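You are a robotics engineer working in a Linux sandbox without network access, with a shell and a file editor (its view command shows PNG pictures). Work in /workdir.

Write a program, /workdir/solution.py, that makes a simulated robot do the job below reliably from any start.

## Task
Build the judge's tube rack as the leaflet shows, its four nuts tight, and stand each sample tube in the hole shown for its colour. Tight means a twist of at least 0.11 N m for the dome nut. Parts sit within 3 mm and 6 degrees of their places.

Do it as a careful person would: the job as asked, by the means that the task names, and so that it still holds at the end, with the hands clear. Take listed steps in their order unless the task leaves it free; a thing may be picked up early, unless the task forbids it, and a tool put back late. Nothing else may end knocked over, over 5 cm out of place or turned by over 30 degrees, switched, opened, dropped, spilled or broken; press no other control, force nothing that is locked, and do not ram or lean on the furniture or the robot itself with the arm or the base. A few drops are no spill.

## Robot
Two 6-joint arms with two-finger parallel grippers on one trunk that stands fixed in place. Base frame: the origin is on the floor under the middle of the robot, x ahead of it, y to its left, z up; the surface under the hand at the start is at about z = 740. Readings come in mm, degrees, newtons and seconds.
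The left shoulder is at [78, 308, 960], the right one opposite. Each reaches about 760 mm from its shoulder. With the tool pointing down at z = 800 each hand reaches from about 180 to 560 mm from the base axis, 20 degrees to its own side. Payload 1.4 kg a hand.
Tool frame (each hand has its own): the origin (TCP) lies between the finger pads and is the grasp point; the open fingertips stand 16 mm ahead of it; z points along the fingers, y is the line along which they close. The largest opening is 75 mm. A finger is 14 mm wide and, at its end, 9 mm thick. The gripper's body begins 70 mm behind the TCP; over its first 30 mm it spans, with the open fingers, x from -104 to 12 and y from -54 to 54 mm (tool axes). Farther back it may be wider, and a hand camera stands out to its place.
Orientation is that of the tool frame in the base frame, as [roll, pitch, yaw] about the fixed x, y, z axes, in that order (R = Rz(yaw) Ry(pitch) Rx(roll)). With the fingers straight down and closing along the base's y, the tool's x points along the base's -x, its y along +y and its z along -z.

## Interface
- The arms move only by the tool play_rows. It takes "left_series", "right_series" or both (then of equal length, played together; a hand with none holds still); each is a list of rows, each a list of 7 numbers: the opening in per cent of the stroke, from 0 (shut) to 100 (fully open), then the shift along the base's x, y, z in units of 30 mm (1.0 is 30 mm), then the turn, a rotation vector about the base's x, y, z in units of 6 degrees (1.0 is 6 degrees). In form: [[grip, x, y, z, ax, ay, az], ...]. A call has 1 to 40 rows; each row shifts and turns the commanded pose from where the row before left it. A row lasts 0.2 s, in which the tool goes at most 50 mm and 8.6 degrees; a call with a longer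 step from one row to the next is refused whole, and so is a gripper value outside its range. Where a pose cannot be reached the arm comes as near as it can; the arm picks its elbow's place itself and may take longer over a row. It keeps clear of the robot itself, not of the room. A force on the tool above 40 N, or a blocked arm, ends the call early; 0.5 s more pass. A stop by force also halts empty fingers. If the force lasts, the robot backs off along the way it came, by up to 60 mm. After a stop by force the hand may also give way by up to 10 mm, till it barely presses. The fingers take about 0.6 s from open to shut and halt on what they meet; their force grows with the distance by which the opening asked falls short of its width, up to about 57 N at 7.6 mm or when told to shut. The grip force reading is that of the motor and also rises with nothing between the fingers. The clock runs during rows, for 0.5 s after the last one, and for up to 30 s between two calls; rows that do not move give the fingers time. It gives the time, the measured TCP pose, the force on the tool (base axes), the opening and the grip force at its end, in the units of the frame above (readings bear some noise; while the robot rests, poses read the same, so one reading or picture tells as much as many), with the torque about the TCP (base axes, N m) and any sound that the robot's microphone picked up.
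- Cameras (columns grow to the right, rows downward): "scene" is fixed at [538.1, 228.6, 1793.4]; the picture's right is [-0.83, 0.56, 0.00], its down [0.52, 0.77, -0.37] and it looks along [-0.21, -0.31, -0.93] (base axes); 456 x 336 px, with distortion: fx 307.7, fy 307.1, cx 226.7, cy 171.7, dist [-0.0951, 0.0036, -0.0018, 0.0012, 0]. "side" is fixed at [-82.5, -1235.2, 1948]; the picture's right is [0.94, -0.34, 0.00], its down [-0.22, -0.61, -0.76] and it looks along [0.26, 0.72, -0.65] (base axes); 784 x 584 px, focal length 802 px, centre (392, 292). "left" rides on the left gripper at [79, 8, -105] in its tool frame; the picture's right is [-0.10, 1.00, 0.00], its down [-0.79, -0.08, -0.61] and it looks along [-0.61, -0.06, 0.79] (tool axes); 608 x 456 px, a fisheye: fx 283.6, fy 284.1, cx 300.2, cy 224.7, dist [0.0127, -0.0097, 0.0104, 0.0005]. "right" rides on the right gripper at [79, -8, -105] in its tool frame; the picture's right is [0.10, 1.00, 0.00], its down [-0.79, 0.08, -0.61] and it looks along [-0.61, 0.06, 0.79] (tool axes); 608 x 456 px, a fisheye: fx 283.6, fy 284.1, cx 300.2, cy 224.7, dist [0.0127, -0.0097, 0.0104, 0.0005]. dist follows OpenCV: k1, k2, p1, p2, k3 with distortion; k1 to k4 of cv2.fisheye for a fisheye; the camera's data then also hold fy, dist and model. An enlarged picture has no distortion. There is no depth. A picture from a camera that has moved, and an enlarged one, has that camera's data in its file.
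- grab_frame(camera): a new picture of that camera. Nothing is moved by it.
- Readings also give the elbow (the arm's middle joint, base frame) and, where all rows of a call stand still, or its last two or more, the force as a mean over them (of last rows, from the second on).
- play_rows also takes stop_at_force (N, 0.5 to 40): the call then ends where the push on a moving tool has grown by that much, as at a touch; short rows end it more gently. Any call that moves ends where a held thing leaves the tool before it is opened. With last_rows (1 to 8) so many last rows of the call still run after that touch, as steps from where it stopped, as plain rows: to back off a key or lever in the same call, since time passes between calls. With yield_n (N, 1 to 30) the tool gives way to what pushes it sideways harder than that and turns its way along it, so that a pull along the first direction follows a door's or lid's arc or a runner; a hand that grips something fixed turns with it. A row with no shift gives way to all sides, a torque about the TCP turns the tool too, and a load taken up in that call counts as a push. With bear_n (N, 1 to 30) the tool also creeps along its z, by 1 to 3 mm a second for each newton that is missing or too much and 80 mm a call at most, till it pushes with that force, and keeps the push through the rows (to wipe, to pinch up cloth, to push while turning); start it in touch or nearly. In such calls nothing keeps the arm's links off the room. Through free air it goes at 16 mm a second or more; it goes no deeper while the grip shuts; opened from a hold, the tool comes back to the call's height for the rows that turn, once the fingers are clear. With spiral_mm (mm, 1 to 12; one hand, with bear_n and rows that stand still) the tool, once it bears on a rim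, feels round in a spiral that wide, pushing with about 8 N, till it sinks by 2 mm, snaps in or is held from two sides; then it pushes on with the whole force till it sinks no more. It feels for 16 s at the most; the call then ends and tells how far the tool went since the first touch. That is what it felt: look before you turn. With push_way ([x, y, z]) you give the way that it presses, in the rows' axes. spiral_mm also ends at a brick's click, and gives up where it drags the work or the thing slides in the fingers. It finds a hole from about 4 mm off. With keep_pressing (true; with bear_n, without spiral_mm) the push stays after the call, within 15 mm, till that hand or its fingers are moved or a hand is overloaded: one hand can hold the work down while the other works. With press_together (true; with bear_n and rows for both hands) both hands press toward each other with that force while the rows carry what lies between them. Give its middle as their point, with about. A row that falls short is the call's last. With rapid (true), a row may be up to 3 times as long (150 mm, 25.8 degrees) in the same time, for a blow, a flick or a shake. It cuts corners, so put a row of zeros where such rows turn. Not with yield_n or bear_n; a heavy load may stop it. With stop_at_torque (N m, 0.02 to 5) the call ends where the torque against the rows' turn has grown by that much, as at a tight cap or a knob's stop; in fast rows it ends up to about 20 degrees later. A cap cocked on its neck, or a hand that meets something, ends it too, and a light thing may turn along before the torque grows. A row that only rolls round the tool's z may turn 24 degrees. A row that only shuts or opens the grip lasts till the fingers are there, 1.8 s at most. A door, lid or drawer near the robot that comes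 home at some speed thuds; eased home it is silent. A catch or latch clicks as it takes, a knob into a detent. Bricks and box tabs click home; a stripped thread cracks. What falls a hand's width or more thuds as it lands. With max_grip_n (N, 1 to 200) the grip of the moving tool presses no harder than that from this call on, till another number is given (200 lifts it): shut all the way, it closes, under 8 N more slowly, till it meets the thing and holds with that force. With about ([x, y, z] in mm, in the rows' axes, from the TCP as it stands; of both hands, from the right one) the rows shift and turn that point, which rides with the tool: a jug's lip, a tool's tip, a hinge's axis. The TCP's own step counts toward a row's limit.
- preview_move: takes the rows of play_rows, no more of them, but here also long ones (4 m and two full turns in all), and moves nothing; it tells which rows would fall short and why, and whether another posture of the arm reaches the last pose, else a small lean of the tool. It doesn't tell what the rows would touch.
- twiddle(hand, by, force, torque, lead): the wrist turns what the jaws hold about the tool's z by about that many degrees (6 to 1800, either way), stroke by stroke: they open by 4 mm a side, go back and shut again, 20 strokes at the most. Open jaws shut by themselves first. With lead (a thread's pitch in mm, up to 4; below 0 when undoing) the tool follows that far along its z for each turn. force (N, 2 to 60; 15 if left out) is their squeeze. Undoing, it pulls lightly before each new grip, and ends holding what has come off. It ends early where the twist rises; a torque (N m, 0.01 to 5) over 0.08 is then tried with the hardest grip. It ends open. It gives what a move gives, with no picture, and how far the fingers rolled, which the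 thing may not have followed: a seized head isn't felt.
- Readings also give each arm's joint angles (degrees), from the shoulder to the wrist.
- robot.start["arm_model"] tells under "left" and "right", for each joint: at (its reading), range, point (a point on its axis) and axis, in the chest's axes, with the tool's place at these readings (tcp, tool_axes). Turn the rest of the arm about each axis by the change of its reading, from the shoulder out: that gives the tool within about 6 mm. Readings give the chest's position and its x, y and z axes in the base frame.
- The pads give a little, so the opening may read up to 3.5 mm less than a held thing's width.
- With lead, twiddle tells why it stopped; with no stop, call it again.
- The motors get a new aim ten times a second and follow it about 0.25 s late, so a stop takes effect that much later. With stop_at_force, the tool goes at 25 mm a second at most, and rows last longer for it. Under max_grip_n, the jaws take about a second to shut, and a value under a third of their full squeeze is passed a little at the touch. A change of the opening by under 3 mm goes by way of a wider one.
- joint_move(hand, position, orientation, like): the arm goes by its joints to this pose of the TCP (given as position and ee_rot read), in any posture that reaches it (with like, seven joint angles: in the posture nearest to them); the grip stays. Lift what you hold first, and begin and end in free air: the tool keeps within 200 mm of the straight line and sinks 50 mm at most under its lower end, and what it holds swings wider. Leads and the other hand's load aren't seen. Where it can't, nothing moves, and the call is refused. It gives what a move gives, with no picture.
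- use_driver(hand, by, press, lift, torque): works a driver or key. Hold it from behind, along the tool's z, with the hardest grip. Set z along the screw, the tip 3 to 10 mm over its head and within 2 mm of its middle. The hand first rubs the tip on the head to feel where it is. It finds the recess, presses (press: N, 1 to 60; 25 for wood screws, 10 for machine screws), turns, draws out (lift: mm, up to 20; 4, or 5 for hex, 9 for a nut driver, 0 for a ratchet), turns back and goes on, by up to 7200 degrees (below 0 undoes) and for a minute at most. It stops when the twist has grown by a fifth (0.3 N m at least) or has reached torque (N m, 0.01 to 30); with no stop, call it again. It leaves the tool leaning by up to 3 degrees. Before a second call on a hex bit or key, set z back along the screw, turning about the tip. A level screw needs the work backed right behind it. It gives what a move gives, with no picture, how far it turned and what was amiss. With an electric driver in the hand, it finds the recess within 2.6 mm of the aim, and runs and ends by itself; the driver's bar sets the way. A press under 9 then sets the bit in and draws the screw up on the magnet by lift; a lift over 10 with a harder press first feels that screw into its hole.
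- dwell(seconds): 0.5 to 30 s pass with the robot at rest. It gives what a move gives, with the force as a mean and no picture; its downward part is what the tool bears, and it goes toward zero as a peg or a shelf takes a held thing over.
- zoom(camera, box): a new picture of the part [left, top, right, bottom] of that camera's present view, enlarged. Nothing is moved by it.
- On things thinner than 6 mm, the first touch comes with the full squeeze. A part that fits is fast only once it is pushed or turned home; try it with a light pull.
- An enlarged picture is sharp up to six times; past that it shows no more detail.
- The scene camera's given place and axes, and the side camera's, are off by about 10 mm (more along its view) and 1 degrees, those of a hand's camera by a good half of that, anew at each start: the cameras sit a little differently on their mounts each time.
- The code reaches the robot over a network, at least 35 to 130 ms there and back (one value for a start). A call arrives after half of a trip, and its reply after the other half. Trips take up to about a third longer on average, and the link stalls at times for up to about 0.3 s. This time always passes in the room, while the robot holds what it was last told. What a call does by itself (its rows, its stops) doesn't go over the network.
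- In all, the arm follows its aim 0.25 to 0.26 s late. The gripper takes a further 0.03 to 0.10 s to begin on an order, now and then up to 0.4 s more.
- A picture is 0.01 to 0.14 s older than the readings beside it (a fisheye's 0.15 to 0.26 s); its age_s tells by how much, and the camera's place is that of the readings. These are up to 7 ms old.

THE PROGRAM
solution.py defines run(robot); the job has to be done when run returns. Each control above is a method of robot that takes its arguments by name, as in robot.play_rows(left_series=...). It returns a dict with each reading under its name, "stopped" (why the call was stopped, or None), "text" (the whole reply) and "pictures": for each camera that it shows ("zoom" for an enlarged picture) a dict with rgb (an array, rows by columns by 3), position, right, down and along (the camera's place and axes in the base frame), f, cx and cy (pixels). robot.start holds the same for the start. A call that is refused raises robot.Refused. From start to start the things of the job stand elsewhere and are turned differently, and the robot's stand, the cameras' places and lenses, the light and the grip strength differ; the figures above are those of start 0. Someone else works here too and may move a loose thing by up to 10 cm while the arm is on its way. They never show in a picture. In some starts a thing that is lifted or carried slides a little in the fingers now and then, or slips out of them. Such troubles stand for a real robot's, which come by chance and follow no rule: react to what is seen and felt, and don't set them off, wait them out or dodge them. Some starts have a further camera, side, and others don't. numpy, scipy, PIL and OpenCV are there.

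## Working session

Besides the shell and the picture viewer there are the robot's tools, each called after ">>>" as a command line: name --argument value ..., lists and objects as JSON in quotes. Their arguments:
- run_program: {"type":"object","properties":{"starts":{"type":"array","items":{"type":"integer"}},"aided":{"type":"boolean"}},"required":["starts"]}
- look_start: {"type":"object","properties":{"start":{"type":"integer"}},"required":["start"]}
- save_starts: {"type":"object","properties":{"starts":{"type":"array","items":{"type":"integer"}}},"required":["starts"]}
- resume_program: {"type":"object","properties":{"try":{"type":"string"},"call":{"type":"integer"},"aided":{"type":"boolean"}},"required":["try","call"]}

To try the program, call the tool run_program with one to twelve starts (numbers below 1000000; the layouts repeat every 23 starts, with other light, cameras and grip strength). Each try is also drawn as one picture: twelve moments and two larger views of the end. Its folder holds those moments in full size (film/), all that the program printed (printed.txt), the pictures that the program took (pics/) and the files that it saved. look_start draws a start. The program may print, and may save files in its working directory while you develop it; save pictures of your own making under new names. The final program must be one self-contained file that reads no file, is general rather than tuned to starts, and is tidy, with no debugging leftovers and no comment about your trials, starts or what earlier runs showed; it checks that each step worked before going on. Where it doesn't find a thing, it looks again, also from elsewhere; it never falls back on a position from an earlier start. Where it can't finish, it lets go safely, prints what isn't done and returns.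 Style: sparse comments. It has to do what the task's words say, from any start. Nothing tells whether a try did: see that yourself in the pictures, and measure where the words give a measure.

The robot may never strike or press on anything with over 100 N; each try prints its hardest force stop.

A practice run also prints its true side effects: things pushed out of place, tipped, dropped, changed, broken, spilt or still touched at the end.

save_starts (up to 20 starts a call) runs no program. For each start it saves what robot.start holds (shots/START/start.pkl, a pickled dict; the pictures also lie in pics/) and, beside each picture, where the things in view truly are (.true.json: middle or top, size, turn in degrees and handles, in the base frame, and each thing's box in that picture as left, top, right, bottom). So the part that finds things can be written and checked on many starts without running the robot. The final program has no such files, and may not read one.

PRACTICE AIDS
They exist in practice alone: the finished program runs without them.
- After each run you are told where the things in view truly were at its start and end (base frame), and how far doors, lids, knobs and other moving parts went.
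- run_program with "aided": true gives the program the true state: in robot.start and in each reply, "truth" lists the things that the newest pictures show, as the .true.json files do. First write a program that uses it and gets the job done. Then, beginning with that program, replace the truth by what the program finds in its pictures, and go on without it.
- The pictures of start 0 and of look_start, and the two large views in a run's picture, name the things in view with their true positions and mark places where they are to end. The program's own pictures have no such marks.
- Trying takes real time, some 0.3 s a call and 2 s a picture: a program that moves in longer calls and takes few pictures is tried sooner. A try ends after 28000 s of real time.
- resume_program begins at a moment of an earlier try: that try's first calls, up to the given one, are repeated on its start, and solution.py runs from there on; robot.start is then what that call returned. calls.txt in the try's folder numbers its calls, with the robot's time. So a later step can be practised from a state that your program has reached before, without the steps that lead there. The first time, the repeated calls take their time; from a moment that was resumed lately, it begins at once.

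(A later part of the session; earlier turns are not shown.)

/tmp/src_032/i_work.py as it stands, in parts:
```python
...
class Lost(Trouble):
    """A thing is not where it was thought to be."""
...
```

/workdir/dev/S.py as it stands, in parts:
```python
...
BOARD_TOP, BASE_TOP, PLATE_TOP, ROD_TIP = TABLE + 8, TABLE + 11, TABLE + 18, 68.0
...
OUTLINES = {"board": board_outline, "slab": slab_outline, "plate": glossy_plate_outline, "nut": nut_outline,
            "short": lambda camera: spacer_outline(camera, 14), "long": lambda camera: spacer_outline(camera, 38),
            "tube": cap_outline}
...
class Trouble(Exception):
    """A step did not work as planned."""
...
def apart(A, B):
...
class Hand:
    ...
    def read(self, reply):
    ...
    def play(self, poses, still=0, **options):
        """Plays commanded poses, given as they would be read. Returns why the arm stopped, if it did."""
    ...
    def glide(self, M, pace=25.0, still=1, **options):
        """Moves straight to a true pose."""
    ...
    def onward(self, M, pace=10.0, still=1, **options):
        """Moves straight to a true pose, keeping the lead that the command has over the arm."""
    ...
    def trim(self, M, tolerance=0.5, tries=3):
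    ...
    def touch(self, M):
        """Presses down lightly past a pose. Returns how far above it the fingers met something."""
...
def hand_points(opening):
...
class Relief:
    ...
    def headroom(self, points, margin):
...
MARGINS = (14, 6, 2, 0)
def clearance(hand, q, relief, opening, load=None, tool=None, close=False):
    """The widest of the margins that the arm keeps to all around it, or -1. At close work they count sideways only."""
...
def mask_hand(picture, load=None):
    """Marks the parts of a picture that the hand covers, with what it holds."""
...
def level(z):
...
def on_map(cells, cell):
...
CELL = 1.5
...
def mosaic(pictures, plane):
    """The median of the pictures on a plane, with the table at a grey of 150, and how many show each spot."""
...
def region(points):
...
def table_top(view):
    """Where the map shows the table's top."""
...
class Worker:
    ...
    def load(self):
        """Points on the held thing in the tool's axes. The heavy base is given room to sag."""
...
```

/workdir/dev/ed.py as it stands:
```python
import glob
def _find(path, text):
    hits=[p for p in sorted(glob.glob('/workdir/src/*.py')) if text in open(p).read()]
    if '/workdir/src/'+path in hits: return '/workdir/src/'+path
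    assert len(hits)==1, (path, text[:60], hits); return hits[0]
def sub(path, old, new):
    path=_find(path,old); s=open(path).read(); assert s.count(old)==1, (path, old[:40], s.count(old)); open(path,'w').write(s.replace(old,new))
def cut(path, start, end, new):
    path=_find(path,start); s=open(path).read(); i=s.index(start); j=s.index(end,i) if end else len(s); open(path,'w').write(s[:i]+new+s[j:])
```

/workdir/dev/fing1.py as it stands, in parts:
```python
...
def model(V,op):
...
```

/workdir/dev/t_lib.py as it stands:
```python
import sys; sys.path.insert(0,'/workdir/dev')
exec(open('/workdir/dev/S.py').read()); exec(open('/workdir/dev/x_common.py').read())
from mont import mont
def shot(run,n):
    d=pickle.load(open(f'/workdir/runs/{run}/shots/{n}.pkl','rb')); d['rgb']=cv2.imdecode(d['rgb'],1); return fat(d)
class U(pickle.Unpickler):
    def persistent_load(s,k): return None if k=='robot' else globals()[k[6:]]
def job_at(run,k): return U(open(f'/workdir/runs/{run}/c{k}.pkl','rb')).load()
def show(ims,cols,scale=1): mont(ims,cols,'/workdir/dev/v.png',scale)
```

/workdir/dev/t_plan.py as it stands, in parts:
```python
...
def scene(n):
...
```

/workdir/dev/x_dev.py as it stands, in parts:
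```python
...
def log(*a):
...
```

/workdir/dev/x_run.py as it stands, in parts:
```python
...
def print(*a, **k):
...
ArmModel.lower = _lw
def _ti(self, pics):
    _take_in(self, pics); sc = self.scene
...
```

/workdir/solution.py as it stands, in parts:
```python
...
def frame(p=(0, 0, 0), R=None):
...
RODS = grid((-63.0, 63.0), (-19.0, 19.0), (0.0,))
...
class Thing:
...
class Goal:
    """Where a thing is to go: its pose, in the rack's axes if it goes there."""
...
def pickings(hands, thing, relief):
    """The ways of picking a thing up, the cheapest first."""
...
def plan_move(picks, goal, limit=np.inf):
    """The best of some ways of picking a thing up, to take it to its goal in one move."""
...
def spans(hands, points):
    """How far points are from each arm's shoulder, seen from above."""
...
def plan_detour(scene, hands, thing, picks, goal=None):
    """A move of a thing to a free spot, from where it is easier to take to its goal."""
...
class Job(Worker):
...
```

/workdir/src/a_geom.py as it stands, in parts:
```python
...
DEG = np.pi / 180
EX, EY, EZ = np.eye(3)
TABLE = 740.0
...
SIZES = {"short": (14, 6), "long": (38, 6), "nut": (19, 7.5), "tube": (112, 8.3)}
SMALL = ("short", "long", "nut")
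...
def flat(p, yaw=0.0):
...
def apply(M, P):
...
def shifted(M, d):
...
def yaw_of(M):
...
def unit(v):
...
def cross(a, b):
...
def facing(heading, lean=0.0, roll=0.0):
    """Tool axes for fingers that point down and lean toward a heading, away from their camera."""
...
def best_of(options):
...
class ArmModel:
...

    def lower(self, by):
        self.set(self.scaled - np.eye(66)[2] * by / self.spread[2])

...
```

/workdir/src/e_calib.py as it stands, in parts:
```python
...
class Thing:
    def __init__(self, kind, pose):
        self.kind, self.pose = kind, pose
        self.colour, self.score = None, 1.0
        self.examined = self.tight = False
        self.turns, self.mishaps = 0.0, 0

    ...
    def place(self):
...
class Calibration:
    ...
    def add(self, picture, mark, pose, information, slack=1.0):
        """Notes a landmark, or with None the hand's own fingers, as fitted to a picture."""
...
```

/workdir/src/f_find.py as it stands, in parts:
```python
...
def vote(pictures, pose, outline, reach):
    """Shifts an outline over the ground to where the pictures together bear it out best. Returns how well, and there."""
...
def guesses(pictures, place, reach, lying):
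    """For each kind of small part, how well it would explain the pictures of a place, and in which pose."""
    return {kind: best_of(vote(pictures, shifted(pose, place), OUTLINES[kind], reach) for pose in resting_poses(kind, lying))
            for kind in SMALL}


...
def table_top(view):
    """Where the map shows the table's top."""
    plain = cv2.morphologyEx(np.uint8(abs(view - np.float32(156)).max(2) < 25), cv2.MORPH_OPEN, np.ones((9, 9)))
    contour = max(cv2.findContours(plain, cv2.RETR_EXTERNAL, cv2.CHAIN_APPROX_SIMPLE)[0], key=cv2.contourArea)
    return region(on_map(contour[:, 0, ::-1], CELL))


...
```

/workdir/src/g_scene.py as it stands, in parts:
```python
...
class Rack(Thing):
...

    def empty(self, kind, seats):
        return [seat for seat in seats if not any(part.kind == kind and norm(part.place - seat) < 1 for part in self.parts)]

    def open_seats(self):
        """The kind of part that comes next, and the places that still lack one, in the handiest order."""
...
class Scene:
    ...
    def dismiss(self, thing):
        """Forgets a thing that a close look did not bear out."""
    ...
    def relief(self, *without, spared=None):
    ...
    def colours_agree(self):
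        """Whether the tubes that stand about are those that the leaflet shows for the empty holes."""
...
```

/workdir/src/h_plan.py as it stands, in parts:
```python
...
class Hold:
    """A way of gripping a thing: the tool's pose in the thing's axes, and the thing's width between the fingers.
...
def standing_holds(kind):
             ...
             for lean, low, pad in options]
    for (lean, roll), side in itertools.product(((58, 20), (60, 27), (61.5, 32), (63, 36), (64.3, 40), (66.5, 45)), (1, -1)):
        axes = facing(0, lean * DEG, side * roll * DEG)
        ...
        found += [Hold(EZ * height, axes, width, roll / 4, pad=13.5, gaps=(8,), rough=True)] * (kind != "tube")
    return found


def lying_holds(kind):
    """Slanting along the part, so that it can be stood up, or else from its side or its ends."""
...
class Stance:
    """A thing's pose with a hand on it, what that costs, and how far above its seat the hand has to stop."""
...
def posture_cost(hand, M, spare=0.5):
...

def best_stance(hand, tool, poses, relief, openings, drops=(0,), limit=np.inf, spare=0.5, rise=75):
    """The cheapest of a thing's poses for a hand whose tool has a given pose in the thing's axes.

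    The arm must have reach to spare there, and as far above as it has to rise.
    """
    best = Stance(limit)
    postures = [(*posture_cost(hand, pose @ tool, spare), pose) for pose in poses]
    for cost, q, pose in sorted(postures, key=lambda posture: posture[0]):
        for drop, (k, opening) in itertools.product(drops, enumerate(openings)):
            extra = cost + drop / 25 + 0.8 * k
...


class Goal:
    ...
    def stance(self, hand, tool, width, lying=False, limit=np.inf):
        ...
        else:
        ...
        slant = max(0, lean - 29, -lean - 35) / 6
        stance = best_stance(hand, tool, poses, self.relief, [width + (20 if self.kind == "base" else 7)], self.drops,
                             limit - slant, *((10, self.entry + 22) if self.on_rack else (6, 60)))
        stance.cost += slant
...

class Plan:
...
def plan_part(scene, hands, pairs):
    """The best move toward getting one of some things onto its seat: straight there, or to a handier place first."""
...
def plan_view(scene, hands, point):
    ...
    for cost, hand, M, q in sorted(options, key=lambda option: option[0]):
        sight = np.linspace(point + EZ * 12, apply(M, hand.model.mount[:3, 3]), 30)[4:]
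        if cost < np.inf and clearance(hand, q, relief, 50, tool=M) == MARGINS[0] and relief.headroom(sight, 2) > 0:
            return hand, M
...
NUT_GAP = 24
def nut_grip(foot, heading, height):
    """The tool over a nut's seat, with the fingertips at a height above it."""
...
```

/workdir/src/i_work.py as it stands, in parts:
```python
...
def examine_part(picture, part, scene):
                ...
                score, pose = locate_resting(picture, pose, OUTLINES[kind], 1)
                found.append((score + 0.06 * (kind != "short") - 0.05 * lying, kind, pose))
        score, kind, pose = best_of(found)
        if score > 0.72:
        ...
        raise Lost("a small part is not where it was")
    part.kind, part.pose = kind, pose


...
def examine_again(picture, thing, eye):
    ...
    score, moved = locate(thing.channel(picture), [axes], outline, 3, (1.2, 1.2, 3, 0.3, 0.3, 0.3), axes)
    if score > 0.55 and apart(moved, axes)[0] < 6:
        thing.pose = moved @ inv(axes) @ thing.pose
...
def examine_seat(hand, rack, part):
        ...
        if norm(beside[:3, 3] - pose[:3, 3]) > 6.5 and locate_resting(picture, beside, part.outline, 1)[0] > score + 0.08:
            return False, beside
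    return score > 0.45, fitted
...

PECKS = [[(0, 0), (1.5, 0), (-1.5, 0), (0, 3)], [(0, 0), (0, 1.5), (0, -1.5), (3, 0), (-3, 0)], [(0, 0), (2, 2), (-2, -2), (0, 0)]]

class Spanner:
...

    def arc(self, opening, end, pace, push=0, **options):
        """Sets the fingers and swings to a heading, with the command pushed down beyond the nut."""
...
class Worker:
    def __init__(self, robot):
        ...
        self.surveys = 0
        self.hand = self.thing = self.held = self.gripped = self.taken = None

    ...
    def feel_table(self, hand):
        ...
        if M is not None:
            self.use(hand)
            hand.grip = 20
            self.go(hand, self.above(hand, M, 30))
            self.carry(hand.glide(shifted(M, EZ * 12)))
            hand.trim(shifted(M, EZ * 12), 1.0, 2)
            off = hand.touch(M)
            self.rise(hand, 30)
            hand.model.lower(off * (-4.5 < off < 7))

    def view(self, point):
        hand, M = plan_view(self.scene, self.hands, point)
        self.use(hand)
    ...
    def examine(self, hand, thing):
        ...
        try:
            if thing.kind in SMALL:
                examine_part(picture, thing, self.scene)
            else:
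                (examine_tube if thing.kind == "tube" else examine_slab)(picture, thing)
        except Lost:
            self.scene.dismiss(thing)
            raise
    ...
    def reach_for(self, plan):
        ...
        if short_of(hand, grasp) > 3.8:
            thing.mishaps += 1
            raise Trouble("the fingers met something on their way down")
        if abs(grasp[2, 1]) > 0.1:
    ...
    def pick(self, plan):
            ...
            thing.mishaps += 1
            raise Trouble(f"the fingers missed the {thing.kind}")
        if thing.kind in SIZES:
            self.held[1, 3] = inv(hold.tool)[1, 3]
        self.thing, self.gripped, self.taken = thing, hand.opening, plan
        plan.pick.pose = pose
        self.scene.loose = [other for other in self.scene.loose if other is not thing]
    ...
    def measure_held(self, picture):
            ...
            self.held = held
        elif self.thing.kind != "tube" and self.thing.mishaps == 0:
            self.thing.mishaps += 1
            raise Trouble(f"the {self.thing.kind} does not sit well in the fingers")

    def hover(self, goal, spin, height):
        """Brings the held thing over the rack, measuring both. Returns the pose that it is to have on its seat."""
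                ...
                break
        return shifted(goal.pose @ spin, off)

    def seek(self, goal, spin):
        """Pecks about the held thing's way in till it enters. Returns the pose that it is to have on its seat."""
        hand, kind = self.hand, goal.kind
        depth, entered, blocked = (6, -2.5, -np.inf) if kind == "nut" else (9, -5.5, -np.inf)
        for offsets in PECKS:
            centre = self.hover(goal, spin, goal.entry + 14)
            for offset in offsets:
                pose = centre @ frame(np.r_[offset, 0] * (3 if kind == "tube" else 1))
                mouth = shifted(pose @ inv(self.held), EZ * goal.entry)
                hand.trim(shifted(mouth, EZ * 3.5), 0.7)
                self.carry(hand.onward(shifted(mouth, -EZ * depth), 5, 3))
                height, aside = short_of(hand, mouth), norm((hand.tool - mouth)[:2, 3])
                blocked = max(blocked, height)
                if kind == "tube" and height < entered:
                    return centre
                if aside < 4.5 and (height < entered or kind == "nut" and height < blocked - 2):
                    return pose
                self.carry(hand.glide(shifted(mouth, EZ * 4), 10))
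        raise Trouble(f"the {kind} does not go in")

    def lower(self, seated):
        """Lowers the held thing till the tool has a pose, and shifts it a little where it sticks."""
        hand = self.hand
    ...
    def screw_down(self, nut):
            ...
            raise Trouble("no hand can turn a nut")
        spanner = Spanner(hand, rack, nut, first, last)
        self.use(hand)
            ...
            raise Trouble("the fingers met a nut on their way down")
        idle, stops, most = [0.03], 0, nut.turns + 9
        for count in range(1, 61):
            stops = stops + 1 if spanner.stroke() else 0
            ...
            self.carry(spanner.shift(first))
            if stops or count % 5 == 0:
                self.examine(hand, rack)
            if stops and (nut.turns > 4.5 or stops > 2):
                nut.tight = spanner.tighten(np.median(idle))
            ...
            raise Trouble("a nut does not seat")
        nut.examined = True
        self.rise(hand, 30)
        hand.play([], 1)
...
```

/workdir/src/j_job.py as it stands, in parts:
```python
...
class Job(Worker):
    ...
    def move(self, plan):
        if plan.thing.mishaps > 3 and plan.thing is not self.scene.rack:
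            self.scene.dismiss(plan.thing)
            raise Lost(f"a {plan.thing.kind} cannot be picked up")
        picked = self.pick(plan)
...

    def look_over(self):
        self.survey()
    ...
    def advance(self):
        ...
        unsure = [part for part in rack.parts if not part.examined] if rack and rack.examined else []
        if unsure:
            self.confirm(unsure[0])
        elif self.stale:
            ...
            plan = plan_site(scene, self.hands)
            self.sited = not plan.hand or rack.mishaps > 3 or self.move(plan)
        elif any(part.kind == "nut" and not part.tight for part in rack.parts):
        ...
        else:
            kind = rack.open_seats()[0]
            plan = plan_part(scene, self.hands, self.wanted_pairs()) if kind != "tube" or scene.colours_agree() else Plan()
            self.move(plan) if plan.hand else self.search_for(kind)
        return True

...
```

View /workdir/dev/v.png

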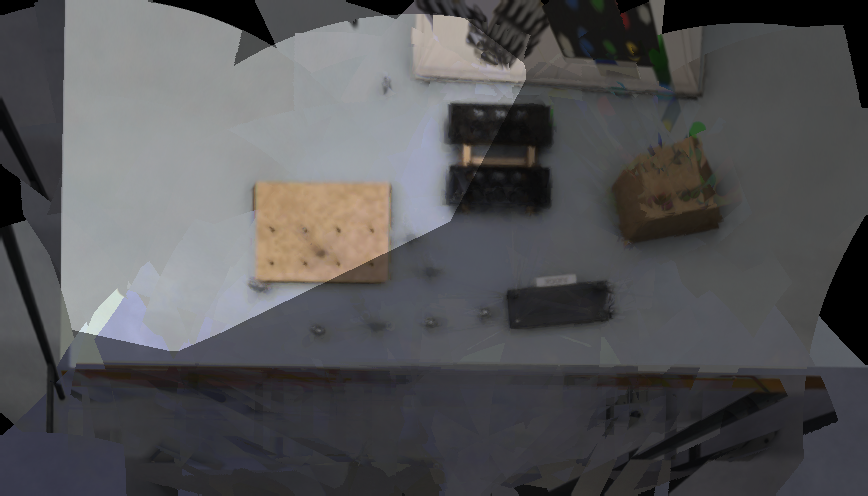

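```bash
cd /workdir; cat > dev/t_tt.py <<'E'
from t_lib import *
import glob,re,os
views={}
for f in sorted(glob.glob('/workdir/runs/035_start*/log.txt')+glob.glob('/workdir/runs/032_start*/log.txt')):
    run=f.split('/')[3]
    for first in map(int,re.findall(r'SURVEY \[(\d+)\]',open(f).read())):
        pics=[]
        for n in range(first,first+28):
            try: p=shot(run,n)
            except Exception as e: break
            if p.lens is None: break
            pics.append(mask_hand(p))
        if len(pics)>15: views[run,first]=mosaic(pics,level(TABLE+1))[0]
pickle.dump(views,open('views.pkl','wb')); print(len(views))
E
cd dev; time python3 t_tt.py; grep -n "MAP_X" ../src/*.py | head -2; sed -n '/^def table_colour/,/^def /p' ../src/*.py
```

```text
87
../src/a_geom.py:17:MAP_X, MAP_Y = (160, 904), (-620, 682)
../src/e_calib.py:67:    coarse = apply(plane, grid(np.arange(*MAP_X, 6) + 3, np.arange(*MAP_Y, 6) + 3, (0,))).reshape(np.ptp(MAP_X) // 6, -1, 3)
def table_colour(picture):
    view, shown = overhead(picture, level(TABLE), 6)
    return np.median(view[shown], 0)


def rectangles(mask, cell, z):
real	4m58.234s
user	3m59.337s
sys	0m14.223s
```

```bash
cd /workdir/dev; cat > t_tt2.py <<'E'
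from t_lib import *
views=pickle.load(open('views.pkl','rb'))
def tt(view,a,b):
    v=np.float32(view)
    ok=(abs(v.mean(2)-156)<a)&(np.ptp(v,axis=2)<b)
    plain = cv2.morphologyEx(np.uint8(ok), cv2.MORPH_OPEN, np.ones((9, 9)))
    contour = max(cv2.findContours(plain, cv2.RETR_EXTERNAL, cv2.CHAIN_APPROX_SIMPLE)[0], key=cv2.contourArea)
    return region(on_map(contour[:, 0, ::-1], CELL))
ims=[]
for k,v in views.items():
    ms=[table_top(v),tt(v,28,50),tt(v,36,60)]
    ar=[m.sum()*CELL**2/1e4 for m in ms]
    if max(ar)-min(ar)>4:
        print(k,np.round(ar))
        im=v.copy()
        for m,c in zip(ms,((255,0,0),(0,255,0),(0,0,255))):
            cv2.drawContours(im,cv2.findContours(np.uint8(m),cv2.RETR_EXTERNAL,cv2.CHAIN_APPROX_SIMPLE)[0],-1,c,3)
        ims.append(np.ascontiguousarray(im[::-1,::-1]))
print(len(ims)); show(ims[::max(1,len(ims)//16)][:16],4,0.42)
E
python3 t_tt2.py
```

```text
('032_start46', 0) [84. 90. 92.]
('032_start46', 49) [80. 86. 87.]
('032_start46', 81) [81. 87. 87.]
('032_start46', 149) [81. 86. 87.]
('032_start50', 0) [69. 71. 82.]
('032_start58', 0) [65. 68. 71.]
('032_start58', 50) [59. 64. 80.]
('032_start58', 149) [62. 63. 67.]
('035_start73', 0) [65. 71. 82.]
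('035_start73', 62) [63. 63. 81.]
('035_start73', 90) [64. 69. 82.]
('035_start73', 120) [62. 70. 82.]
('035_start73', 146) [26. 63. 79.]
('035_start73', 176) [67. 69. 81.]
('035_start74', 0) [70. 70. 76.]
('035_start74', 30) [70. 70. 75.]
('035_start74', 132) [71. 71. 76.]
('035_start74', 170) [71. 71. 76.]
('035_start81', 0) [71. 72. 77.]
('035_start81', 54) [64. 73. 81.]
('035_start81', 93) [68. 68. 73.]
('035_start81', 124) [64. 69. 78.]
('035_start81', 153) [64. 73. 81.]
('035_start81', 188) [68. 68. 72.]
('035_start83', 39) [80. 81. 87.]
('035_start83', 134) [81. 82. 87.]
26
```

View /workdir/dev/v.png

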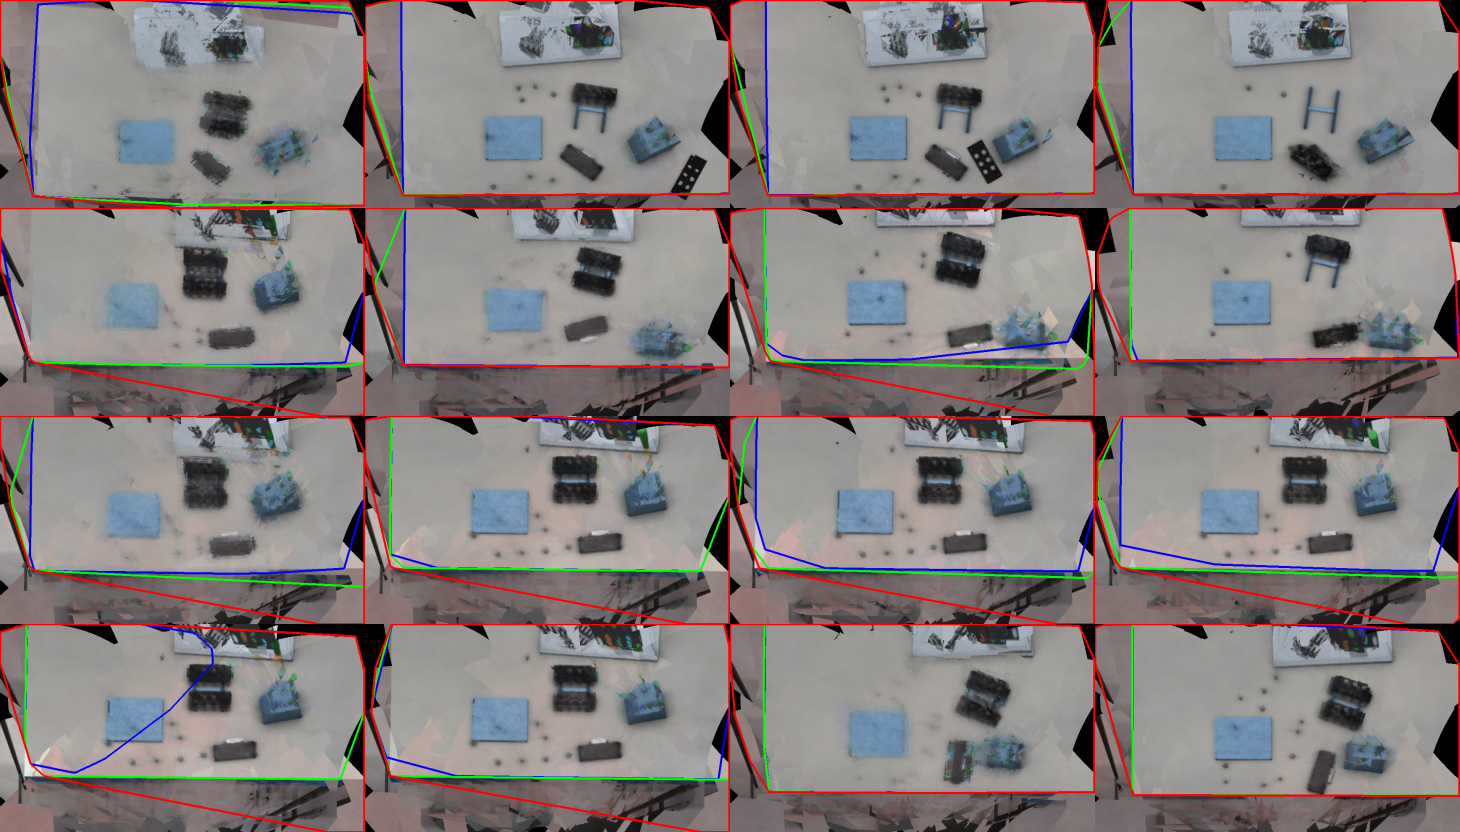

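```bash
cd /workdir; cat > /tmp/e1.py <<'E'
from ed import sub, cut
F,G,H,I,J='src/f_find.py','src/g_scene.py','src/h_plan.py','src/i_work.py','src/j_job.py'
sub(F,'''    plain = cv2.morphologyEx(np.uint8(abs(view - np.float32(156)).max(2) < 25), cv2.MORPH_OPEN, np.ones((9, 9)))
''','''    plain = (abs(view.mean(2) - 156) < 27) & (np.ptp(view, axis=2) < 50)
    plain = cv2.morphologyEx(np.uint8(plain), cv2.MORPH_OPEN, np.ones((9, 9)))
''')
sub(F,'''    return {kind: best_of(vote(pictures, shifted(pose, place), OUTLINES[kind], reach) for pose in resting_poses(kind, lying))
            for kind in SMALL}''','''    return {kind: best_of(vote(pictures, shifted(pose, place), OUTLINES[kind], reach + 10 * (lying and kind == "long"))
                          for pose in resting_poses(kind, lying)) for kind in SMALL}''')
sub('src/e_calib.py','''        self.colour, self.score = None, 1.0
        self.examined = self.tight = False
        self.turns, self.mishaps = 0.0, 0''','''        self.colour, self.ground, self.score = None, None, 1.0
        self.examined = self.tight = False
        self.turns, self.tries = 0.0, 0''')
sub(G,'''    def empty(self, kind, seats):''','''    def level(self):
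        self.pose = flat((*self.place[:2], BASE_TOP), yaw_of(self.pose))

    def empty(self, kind, seats):''')
# holds
cut(H,'''    for (lean, roll), side in itertools.product(((58, 20)''','''    return found


def lying_holds''','''    stretches = () if kind == "tube" else ((58, 20), (60, 27), (61.5, 32), (63, 36), (64.3, 40), (66.5, 45))
    for (lean, roll), side, pad in itertools.product(stretches, (1, -1), (9, 12)):
        axes = facing(0, lean * DEG, side * roll * DEG)
        height = 0.3 + 18 * (kind == "long") - ((hand_points(width + 10) - EZ * pad) @ axes[2]).min()
        found.append(Hold(EZ * height, axes, width, roll / 4 + 2 * (pad - 9), pad=pad, gaps=(10,), rough=True))
''')
sub(H,'''def best_stance(hand, tool, poses, relief, openings, drops=(0,), limit=np.inf, spare=0.5, rise=75):
    """The cheapest of a thing's poses for a hand whose tool has a given pose in the thing's axes.

    The arm must have reach to spare there, and as far above as it has to rise.
    """
    best = Stance(limit)
    postures = [(*posture_cost(hand, pose @ tool, spare), pose) for pose in poses]
    for cost, q, pose in sorted(postures, key=lambda posture: posture[0]):
''','''def hidden(hand, M, point, relief):
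    return relief.headroom(np.linspace(point, apply(M, hand.model.mount[:3, 3]), 30)[4:], 2) <= 0


def best_stance(hand, tool, poses, relief, openings, drops=(0,), limit=np.inf, spare=0.5, rise=75, watched=True):
    """The cheapest of a thing's poses for a hand whose tool has a given pose in the thing's axes.

    The arm must have reach to spare there, and as far above as it has to rise.
    """
    best = Stance(limit)
    postures = [(*posture_cost(hand, pose @ tool, spare), pose) for pose in poses]
    for cost, q, pose in sorted(postures, key=lambda posture: posture[0]):
        if watched and cost < best.cost:
            cost += 4 * hidden(hand, shifted(pose @ tool, EZ * 45), apply(pose @ tool, EZ * 11), relief)
''')
sub(H,'''        stance = best_stance(hand, tool, poses, self.relief, [width + (20 if self.kind == "base" else 7)], self.drops,
                             limit - slant, *((10, self.entry + 22) if self.on_rack else (6, 60)))''','''        spare, rise = (10, self.entry + 22) if self.on_rack else (6, 60)
        stance = best_stance(hand, tool, poses, self.relief, [width + (20 if self.kind == "base" else 7)], self.drops,
                             limit - slant, spare, rise, not self.on_rack)''')
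sub(H,'''        sight = np.linspace(point + EZ * 12, apply(M, hand.model.mount[:3, 3]), 30)[4:]
        if cost < np.inf and clearance(hand, q, relief, 50, tool=M) == MARGINS[0] and relief.headroom(sight, 2) > 0:''',
'''        if cost < np.inf and clearance(hand, q, relief, 50, tool=M) == MARGINS[0] and not hidden(hand, M, point + EZ * 12, relief):''')
# close looks
sub(I,'''0.05 * lying, kind, pose))
        score, kind, pose = best_of(found)''','''0.05 * lying, kind, pose, z))
        score, kind, pose, z = best_of(found)''')
sub(I,'''    part.kind, part.pose = kind, pose
''','''    part.kind, part.pose, part.ground = kind, pose, z
''')
sub(I,'''    if score > 0.55 and apart(moved, axes)[0] < 6:''','''    if score < 0.2:
        raise Lost(f"a {thing.kind} is no longer where it was")
    if score > 0.55 and apart(moved, axes)[0] < 6:''')
cut(I,'''PECKS = [''','''    def arc(self''','''PECKS = [[(0, 0), (1.5, 0), (-1.5, 0), (3, 0), (-3, 0)],  # toward the camera, and across
         [(0, 0), (0, 1.5), (0, -1.5), (2, 0), (-2, 0)],
         [(0, 0), (2, 2), (-2, -2), (2, -2), (-2, 2)]]


class Spanner:
    """A hand that stands over a nut to turn it, between a first and a last heading."""
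    SIXTH, HEIGHT = 60 * DEG, 4

    def __init__(self, hand, nut, foot, flats, first, last):
        self.hand, self.nut, self.foot, self.first, self.last = hand, nut, foot, first, last
        self.heading, self.lead = first - (first - flats) % self.SIXTH, np.zeros(3)

    def pose(self, heading, height=HEIGHT):
        return nut_grip(self.foot, heading, height)

    def settle(self):
        """Lowers the open fingers round the nut, and feels for the plate with them."""
        hand = self.hand
        hand.glide(self.pose(self.heading, 25))
        hand.trim(self.pose(self.heading, 25), 1.0, 2)
        off = hand.touch(self.pose(self.heading, 0))
        if off > 7.5:
            raise Trouble("the fingers met a nut on their way down")
        self.foot = self.foot + EZ * np.clip(off, -3, 5)
        hand.glide(self.pose(self.heading), 10)

''')
sub(I,'''        self.hand = self.thing = self.held = self.gripped = self.taken = None''','''        self.hand = self.thing = self.taken = None
        self.held = self.grasped = self.gripped = None''')
sub(I,'''            thing.mishaps += 1
            raise Trouble("the fingers met something''','''            raise Trouble("the fingers met something''')
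sub(I,'''            thing.mishaps += 1
            return False''','''            return False''')
sub(I,'''            thing.mishaps += 1
            raise Trouble(f"the fingers missed''','''            raise Trouble(f"the fingers missed''')
sub(I,'''        self.thing, self.gripped, self.taken = thing, hand.opening, plan
''','''        if thing.kind in SMALL:
            resting = hand.tool @ self.held
            resting[2, 3] = thing.ground + thing.lying * SIZES[thing.kind][1]
            self.held = inv(hand.tool) @ resting
        self.thing, self.taken, self.grasped, self.gripped = thing, plan, self.held, hand.opening
''')
sub(I,'''self.thing.mishaps == 0:
            self.thing.mishaps += 1
''','''self.thing.tries == 1:
''')
sub(I,'''    def hover(self, goal, spin, height):''','''    def depth_shift(self, seated, goal):
        """Pictures leave distances in doubt, but a part that has not slid has a known height. Returns the shift that this calls for."""
        tool, sight = seated @ inv(self.held), unit(self.held[:3, 3] - self.hand.model.mount[:3, 3])
        if goal.kind not in SMALL or norm(cross((self.held - self.grasped)[:3, 3], sight)) > 2.8:
            return np.zeros(3)
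        ray, lacking = tool[:3, :3] @ sight, BASE_TOP + goal.local[2, 3] - (tool @ self.grasped)[2, 3]
        return ray * np.clip(lacking * ray[2] / (ray[2] ** 2 + 0.16), -5, 5)

    def hover(self, goal, spin, height):''')
sub(I,'''        return shifted(goal.pose @ spin, off)
''','''        seated = shifted(goal.pose @ spin, off)
        return shifted(seated, self.depth_shift(seated, goal))

    def peck(self, mouth, depth):
        """Presses down lightly past a pose of the tool. Returns how far above it the tool stays, and how far aside."""
        self.hand.trim(shifted(mouth, EZ * 3.5), 0.7)
        self.carry(self.hand.onward(shifted(mouth, -EZ * depth), 5, 3))
        return short_of(self.hand, mouth), norm((self.hand.tool - mouth)[:2, 3])
''')
cut(I,'''    def seek(self''','''    def lower(self''','''    def seek(self, goal, spin):
        """Pecks about the held thing's way in till it enters. Returns the pose that it is to have on its seat.

        A nut enters only a little, so the height of the rod's tip is first felt with its rim.
        """
        hand, kind, nut = self.hand, goal.kind, goal.kind == "nut"
        for offsets in PECKS:
            centre, heights = self.hover(goal, spin, goal.entry + 14), []
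            across = unit(hand.tool[:3, 1] * (1, 1, 0)) * {"tube": 3, "plate": 1.5}.get(kind, 1)
            for x, y in [(0, 4.5)] * nut + offsets:
                pose = shifted(centre, x * cross(EZ, across) + y * across)
                mouth = shifted(pose @ inv(self.held), EZ * goal.entry)
                height, aside = self.peck(mouth, 7 if nut else 9)
                heights.append(height)
                if kind == "tube" and height < -5.5:
                    return centre
                if aside < 4.5 and (1.7 < max(heights) - height < 4.8 if nut else height < -5.5):
                    return pose
                self.carry(hand.glide(shifted(mouth, EZ * max(4, height + 3)), 10))
        raise Trouble(f"the {kind} does not go in")

''')
cut(I,'''        spanner = Spanner(hand, rack''','''        idle, stops, most''','''        self.use(hand)
        hand.grip = NUT_GAP
        self.go(hand, self.above(hand, nut_grip(apply(rack.pose, nut.place), first, 4), 30))
        hand.play([], 1)
        self.examine(hand, rack)
        nut.examined, pose = examine_seat(hand, rack, nut)
        if not nut.examined:
            raise Trouble("a nut is not seen on its rod")
        spanner = Spanner(hand, nut, apply(rack.pose, nut.place), yaw_of(pose), first, last)
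        spanner.settle()
''')
sub(I,'''        for count in range(1, 61):''','''        for _ in range(60):''')
sub(I,'''            if stops or count % 5 == 0:
                self.examine(hand, rack)
''','')
sub(I,'''        nut.examined = True
        self.rise(hand, 30)''','''        self.rise(hand, 30)''')
sub(J,'''        if plan.thing.mishaps > 3 and plan.thing is not self.scene.rack:
            self.scene.dismiss(plan.thing)
            raise Lost(f"a {plan.thing.kind} cannot be picked up")''','''        plan.thing.tries += 1
        if plan.thing.tries > 6 and plan.thing is not self.scene.rack:
            self.scene.dismiss(plan.thing)
            raise Lost(f"a {plan.thing.kind} cannot be brought to its place")''')
sub(J,'''rack.mishaps > 3''','''rack.tries > 3''')
sub(J,'''        if unsure:
''','''        if rack:
            rack.level()
        if unsure:
''')
sub(J,'''            kind = rack.open_seats()[0]
            plan = plan_part(scene, self.hands, self.wanted_pairs()) if kind != "tube" or scene.colours_agree() else Plan()
            self.move(plan) if plan.hand else self.search_for(kind)
''','''            self.add(rack.open_seats()[0])
''')
sub(J,'''    def look_over(self):''','''    def add(self, kind):
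        """Makes a move toward getting a part of a kind onto the rack."""
        known = kind != "tube" or self.scene.colours_agree()
        plan = plan_part(self.scene, self.hands, self.wanted_pairs()) if known else Plan()
        if plan.hand:
            self.move(plan)
        else:
            self.search_for(kind)

    def look_over(self):''')
E
PYTHONPATH=dev python3 /tmp/e1.py; grep -n "mishaps" src/*.py dev/x_*.py; cat dev/x_dev.py | head -80; cat dev/go.py; sed -n '/^def best_of/,/^def /p' src/a_geom.py
```

```text
import sys, types, os, traceback
_mod = sys.modules.setdefault(__name__, types.ModuleType(__name__))
_out = open('log.txt', 'a'); _n = [0]; _now = [0.0]
def log(*a):
    _flush()
    print('%5.0f' % _now[0], *a, file=_out, flush=True)
def _who(k=2):
    f = sys._getframe(k); names = []
    while f and len(names) < 2:
        if not f.f_code.co_name.startswith(('_', '<', 'locate')): names.append(f.f_code.co_name)
        f = f.f_back
    return '.'.join(names[::-1])
_locate = locate; _fits = []
def locate(picture, poses, outline, reach, spread, expected=None):
    score, pose = _locate(picture, poses, outline, reach, spread, expected)
    key = (_who(), getattr(picture, 'number', -1))
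    if _fits and _fits[0][0] != key: _flush()
    _fits.append((key, score, pose, poses[0] if expected is None else expected, picture, outline))
    if len(_fits) == 1: _fits.append(None)
    best = max((f for f in _fits if f), key=lambda f: f[1])
    if best[2] is pose: _fits[1] = None; _drawn[0] = draw(picture, [(pose, outline)])
    return score, pose
_drawn = [None]
def _flush():
    if not _fits: return
    all_ = [f for f in _fits if f]; key, score, pose, ref, picture, outline = max(all_, key=lambda f: f[1]); _fits.clear(); _n[0] += 1
    log(' fit%03d' % _n[0], key[0], 'pic%d' % key[1], '%.2f' % score, (unstep(inv(ref) @ pose) / (1, 1, 1, DEG, DEG, DEG)).round(1), ' '.join('%.0f' % (100 * f[1]) for f in all_[:16]) if len(all_) > 1 else '')
    os.makedirs('fits', exist_ok=True); cv2.imwrite('fits/%03d.jpg' % _n[0], _drawn[0])
_picture = Hand.picture
def _pic(self, data):
    p = _picture(self, data); os.makedirs('shots', exist_ok=True); p.number = len(os.listdir('shots'))
    pickle.dump(slim(p) | dict(rgb=cv2.imencode('.png', p.rgb)[1]), open('shots/%d.pkl' % p.number, 'wb')); return p
Hand.picture = _pic
_read = Hand.read
def _rd(self, reply):
    _read(self, reply); _now[0] = reply['time']
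    if hasattr(self, 'aim'):
        log('  ', self.name[0], _who(3), self.tool[:3, 3].round(1), 'lag', (self.reading[:3, 3] - getattr(self, '_goal', self.aim)[:3, 3]).round(1), 'F', self.force.round(0), 'M', *reply[self.name + '_moment'], 'yaw %.0f' % (yaw_of(self.tool) / DEG), 'op', self.opening, (reply['stopped'] or '')[:70])
Hand.read = _rd
_rows = Hand.rows
def _rw(self, poses):
    self._goal = poses[-1]; return _rows(self, poses)
Hand.rows = _rw
class _P(pickle.Pickler):
    def persistent_id(self, o):
        if o is _robot[0]: return 'robot'
        if isinstance(o, type) and o.__module__ == __name__: return 'class ' + o.__name__
class _U(pickle.Unpickler):
    def persistent_load(self, k): return _robot[0] if k == 'robot' else globals()[k[6:]]
_robot = [None]
def checkpoint(job, name):
    job.calibration.sightings = []
    for h in job.hands:
        h.reply = {k: v for k, v in h.reply.items() if k != 'pictures'}
        if h.lens is not None: h.lens.rgb = None; h.lens.cache = {}
    _P(open(f'{name}.pkl', 'wb')).dump(job); log('CHECKPOINT', name, 'time', _now[0], 'cpu %.0f' % time.process_time())
def restore(robot, path):
    _robot[0] = robot; return _U(open(path, 'rb')).load()
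def from_survey(robot, cls, n):
    _robot[0] = robot; job = cls(robot); hands, _ = load_state(f'/workdir/runs/019_start{n}/state.pkl', robot)
    for h, g in zip(job.hands, hands): h.__dict__.update({k: v for k, v in g.__dict__.items() if k in ('slack', 'grip', 'reading', 'q', 'aim', 'opening')}); h.parked = True
    pics = [fat(d, job.hands) for d in pickle.load(open(f'/workdir/runs/019_start{n}/log.pkl', 'rb'))]
    for h in job.hands: h.lens = copy.copy(next(p for p in pics if p.hand is h))
    job.surveys = 1; job.take_in(pics); return job
START = int(os.getcwd().split('start')[-1].split('_')[0]) if 'start' in os.getcwd() else 0
"""go.py [survey | RUN STEP]: builds the logging solution; prints the call to resume from."""
import sys,os,re,subprocess
os.chdir('/workdir'); a=sys.argv[1:]; res=None
if a==['survey']: res='survey'
elif a:
    res=f'/workdir/runs/{a[0]}/c{a[1]}.pkl'; log=open(f'runs/{a[0]}/log.txt').read()
    m=re.search(rf'STEP {a[1]} calls (\d+)',log)
    if m:
        base=re.search(r'BASE = (\d+)',open(f'runs/{a[0]}/solution.py').read()); call=int(base.group(1))+int(m.group(1))
    else: call=int(a[2])
    print('resume',a[0],'call',call)
open('dev/x_head.py','w').write(f'RESUME = {res!r}\nBASE = {call if len(a)>1 else 60 if a else 0}\n')
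subprocess.run('python3 dev/build.py dev/x_head.py dev/x_common.py dev/x_dev.py dev/x_run.py',shell=True)
def best_of(options):
    return max(options, key=lambda option: option[0])


def grid(*axes):
```

```bash
cd /workdir; PYTHONPATH=dev python3 - <<'E'
from ed import sub
sub('src/i_work.py','self.thing.tries == 1:','self.thing.tries < 3:')
sub('dev/x_run.py','''def _ti(self, pics):''','''_shift, _peck = Job.depth_shift, Job.peck
def _ds(self, seated, goal):
    d = _shift(self, seated, goal); tool = seated @ inv(self.held); sight = unit(self.held[:3, 3] - self.hand.model.mount[:3, 3])
    log('AIM', goal.kind, 'lacking %.1f' % (BASE_TOP + goal.local[2, 3] - (tool @ self.grasped)[2, 3]), 'slid %.1f' % norm(cross((self.held - self.grasped)[:3, 3], sight)), 'along %.1f' % ((self.held - self.grasped)[:3, 3] @ sight), 'rayz %.2f' % (tool[2, :3] @ sight), d.round(1))
    return d
def _pk(self, mouth, depth):
    r = _peck(self, mouth, depth); log('PECK', self.thing.kind, '%.1f aside %.1f' % r); return r
Job.depth_shift, Job.peck = _ds, _pk
def _ti(self, pics):''')
sub('dev/go.py','dev/x_dev.py dev/x_run.py\'','dev/x_dev.py dev/x_run.py \'+os.environ.get("X","")')
E
cat > dev/x_sp.py <<'E'
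LIMIT = 22
_plain = _advance
def _advance(self):
    sc = self.scene
    if self.stale or not all(h.grounded for h in self.hands) or (sc.lacking(*SMALL) > 0 and sc.leads):
        if getattr(self, 'dropped', 0) and not self.stale: return False
        return _plain(self)
    if getattr(self, 'dropped', 0): return False
    sc.rack.level()
    odd = [t for t in sc.loose if t.kind in SMALL and (t.lying or spans(self.hands, t.middle).min() > 690 or not t.examined and t.score < 0.8)]
    for t in odd:
        picks = pickings(self.hands, t, sc.relief(t))
        if not t.examined and spans(self.hands, t.middle).min() < 690:
            self.examine(self.view(t.middle), t); log('LOOKED', t.kind, t.lying, t.place.round()); return True
        if not picks: log('NOPICK', t.kind, t.place.round()); continue
        if t.kind == 'nut' and t.lying:
            c = copy.copy(sc); c.rack = copy.copy(sc.rack); c.rack.parts = [Thing('plate', frame(EZ * 18)), Thing('plate', frame(EZ * 60))]
            log('DIRECT', plan_move(picks, Goal(c, t, frame(RODS[0] + EZ * 60), True)).cost)
        plan = plan_detour(sc, self.hands, t, picks, Goal(sc, t, frame(RODS[0]), True))
        if plan.hand: self.move(plan); return True
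    tube = min((t for t in sc.loose if t.kind == 'tube'), key=lambda t: t.place[0])
    plan = plan_detour(sc, self.hands, tube, pickings(self.hands, tube, sc.relief(tube)))
    if self.pick(plan):
        hand = self.hand; end = shifted(plan.end.pose @ inv(self.held), EZ * 12)
        self.go(hand, self.above(hand, end, 15)); hand.glide(end); self.let_go(60); hand.glide(shifted(end, EZ * 60))
        self.dropped, self.stale = 1, True
    return True
E
X=dev/x_sp.py python3 dev/go.py; python3 -c "import ast;ast.parse(open('solution.py').read())"
```

```text
Traceback (most recent call last):
  File "<stdin>", line 3, in <module>
  File "/workdir/dev/ed.py", line 7, in sub
    path=_find(path,old); s=open(path).read(); assert s.count(old)==1, (path, old[:40], s.count(old)); open(path,'w').write(s.replace(old,new))
  File "/workdir/dev/ed.py", line 5, in _find
    assert len(hits)==1, (path, text[:60], hits); return hits[0]
           ^^^^^^^^^^^^
AssertionError: ('dev/x_run.py', 'def _ti(self, pics):', [])
```

```bash
cd /workdir; python3 - <<'E'
def sub(p,a,b):
    s=open(p).read(); assert s.count(a)==1,(p,a); open(p,'w').write(s.replace(a,b))
sub('dev/x_run.py','''def _ti(self, pics):''','''_shift, _peck = Job.depth_shift, Job.peck
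def _ds(self, seated, goal):
    d = _shift(self, seated, goal); tool = seated @ inv(self.held); sight = unit(self.held[:3, 3] - self.hand.model.mount[:3, 3])
    log('AIM', goal.kind, 'lacking %.1f' % (BASE_TOP + goal.local[2, 3] - (tool @ self.grasped)[2, 3]), 'slid %.1f' % norm(cross((self.held - self.grasped)[:3, 3], sight)), 'along %.1f' % ((self.held - self.grasped)[:3, 3] @ sight), 'rayz %.2f' % (tool[2, :3] @ sight), d.round(1))
    return d
def _pk(self, mouth, depth):
    r = _peck(self, mouth, depth); log('PECK', self.thing.kind, '%.1f aside %.1f' % r); return r
Job.depth_shift, Job.peck = _ds, _pk
def _ti(self, pics):''')
sub('dev/go.py','dev/x_dev.py dev/x_run.py\'','dev/x_dev.py dev/x_run.py \'+os.environ.get("X","")')
E
grep -n "tries < 3" src/i_work.py; X=dev/x_sp.py python3 dev/go.py; tail -5 solution.py; cd dev; time python3 t_plan.py 47 50 2>&1 | tail -5; df -h /workdir | tail -1
```

```text
408:        elif self.thing.kind != "tube" and self.thing.tries < 3:
    if self.pick(plan):
        hand = self.hand; end = shifted(plan.end.pose @ inv(self.held), EZ * 12)
        self.go(hand, self.above(hand, end, 15)); hand.glide(end); self.let_go(60); hand.glide(shifted(end, EZ * 60))
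        self.dropped, self.stale = 1, True
    return True
47 (359,-1) c4.1 -> (346,35,-120) l c3.1 t17 short: l0/0 l12/1 l25/1 l36/3 plate: l15/1 long: l0/0 l12/0 l0/0 l25/1 plate: l35/4 nut: l0/0[r180] r12/0[l180] l25/0[l180] l46/4> l12/0[l180] tube: r12/0 l25/1 r12/0 r12/1 r25/1 r12/1 t86
50 (442,-157) c3.2 t14 short: r12/0 l25/2 r36/3 l67/24> r15/1 plate: r35/4 long: r25/0 l25/1 r36/2 l36/2 plate: r52/4 nut: r12/0[r180] r0/0[r180] l25/0[r180] l36/4> r12/0[r180] tube: r25/1 r36/1 r25/1 r25/1 r36/1 r25/1 t85
/dev/vda        252G   10G   72G  13% /
real	2m52.013s
user	2m39.527s
sys	0m1.425s
```

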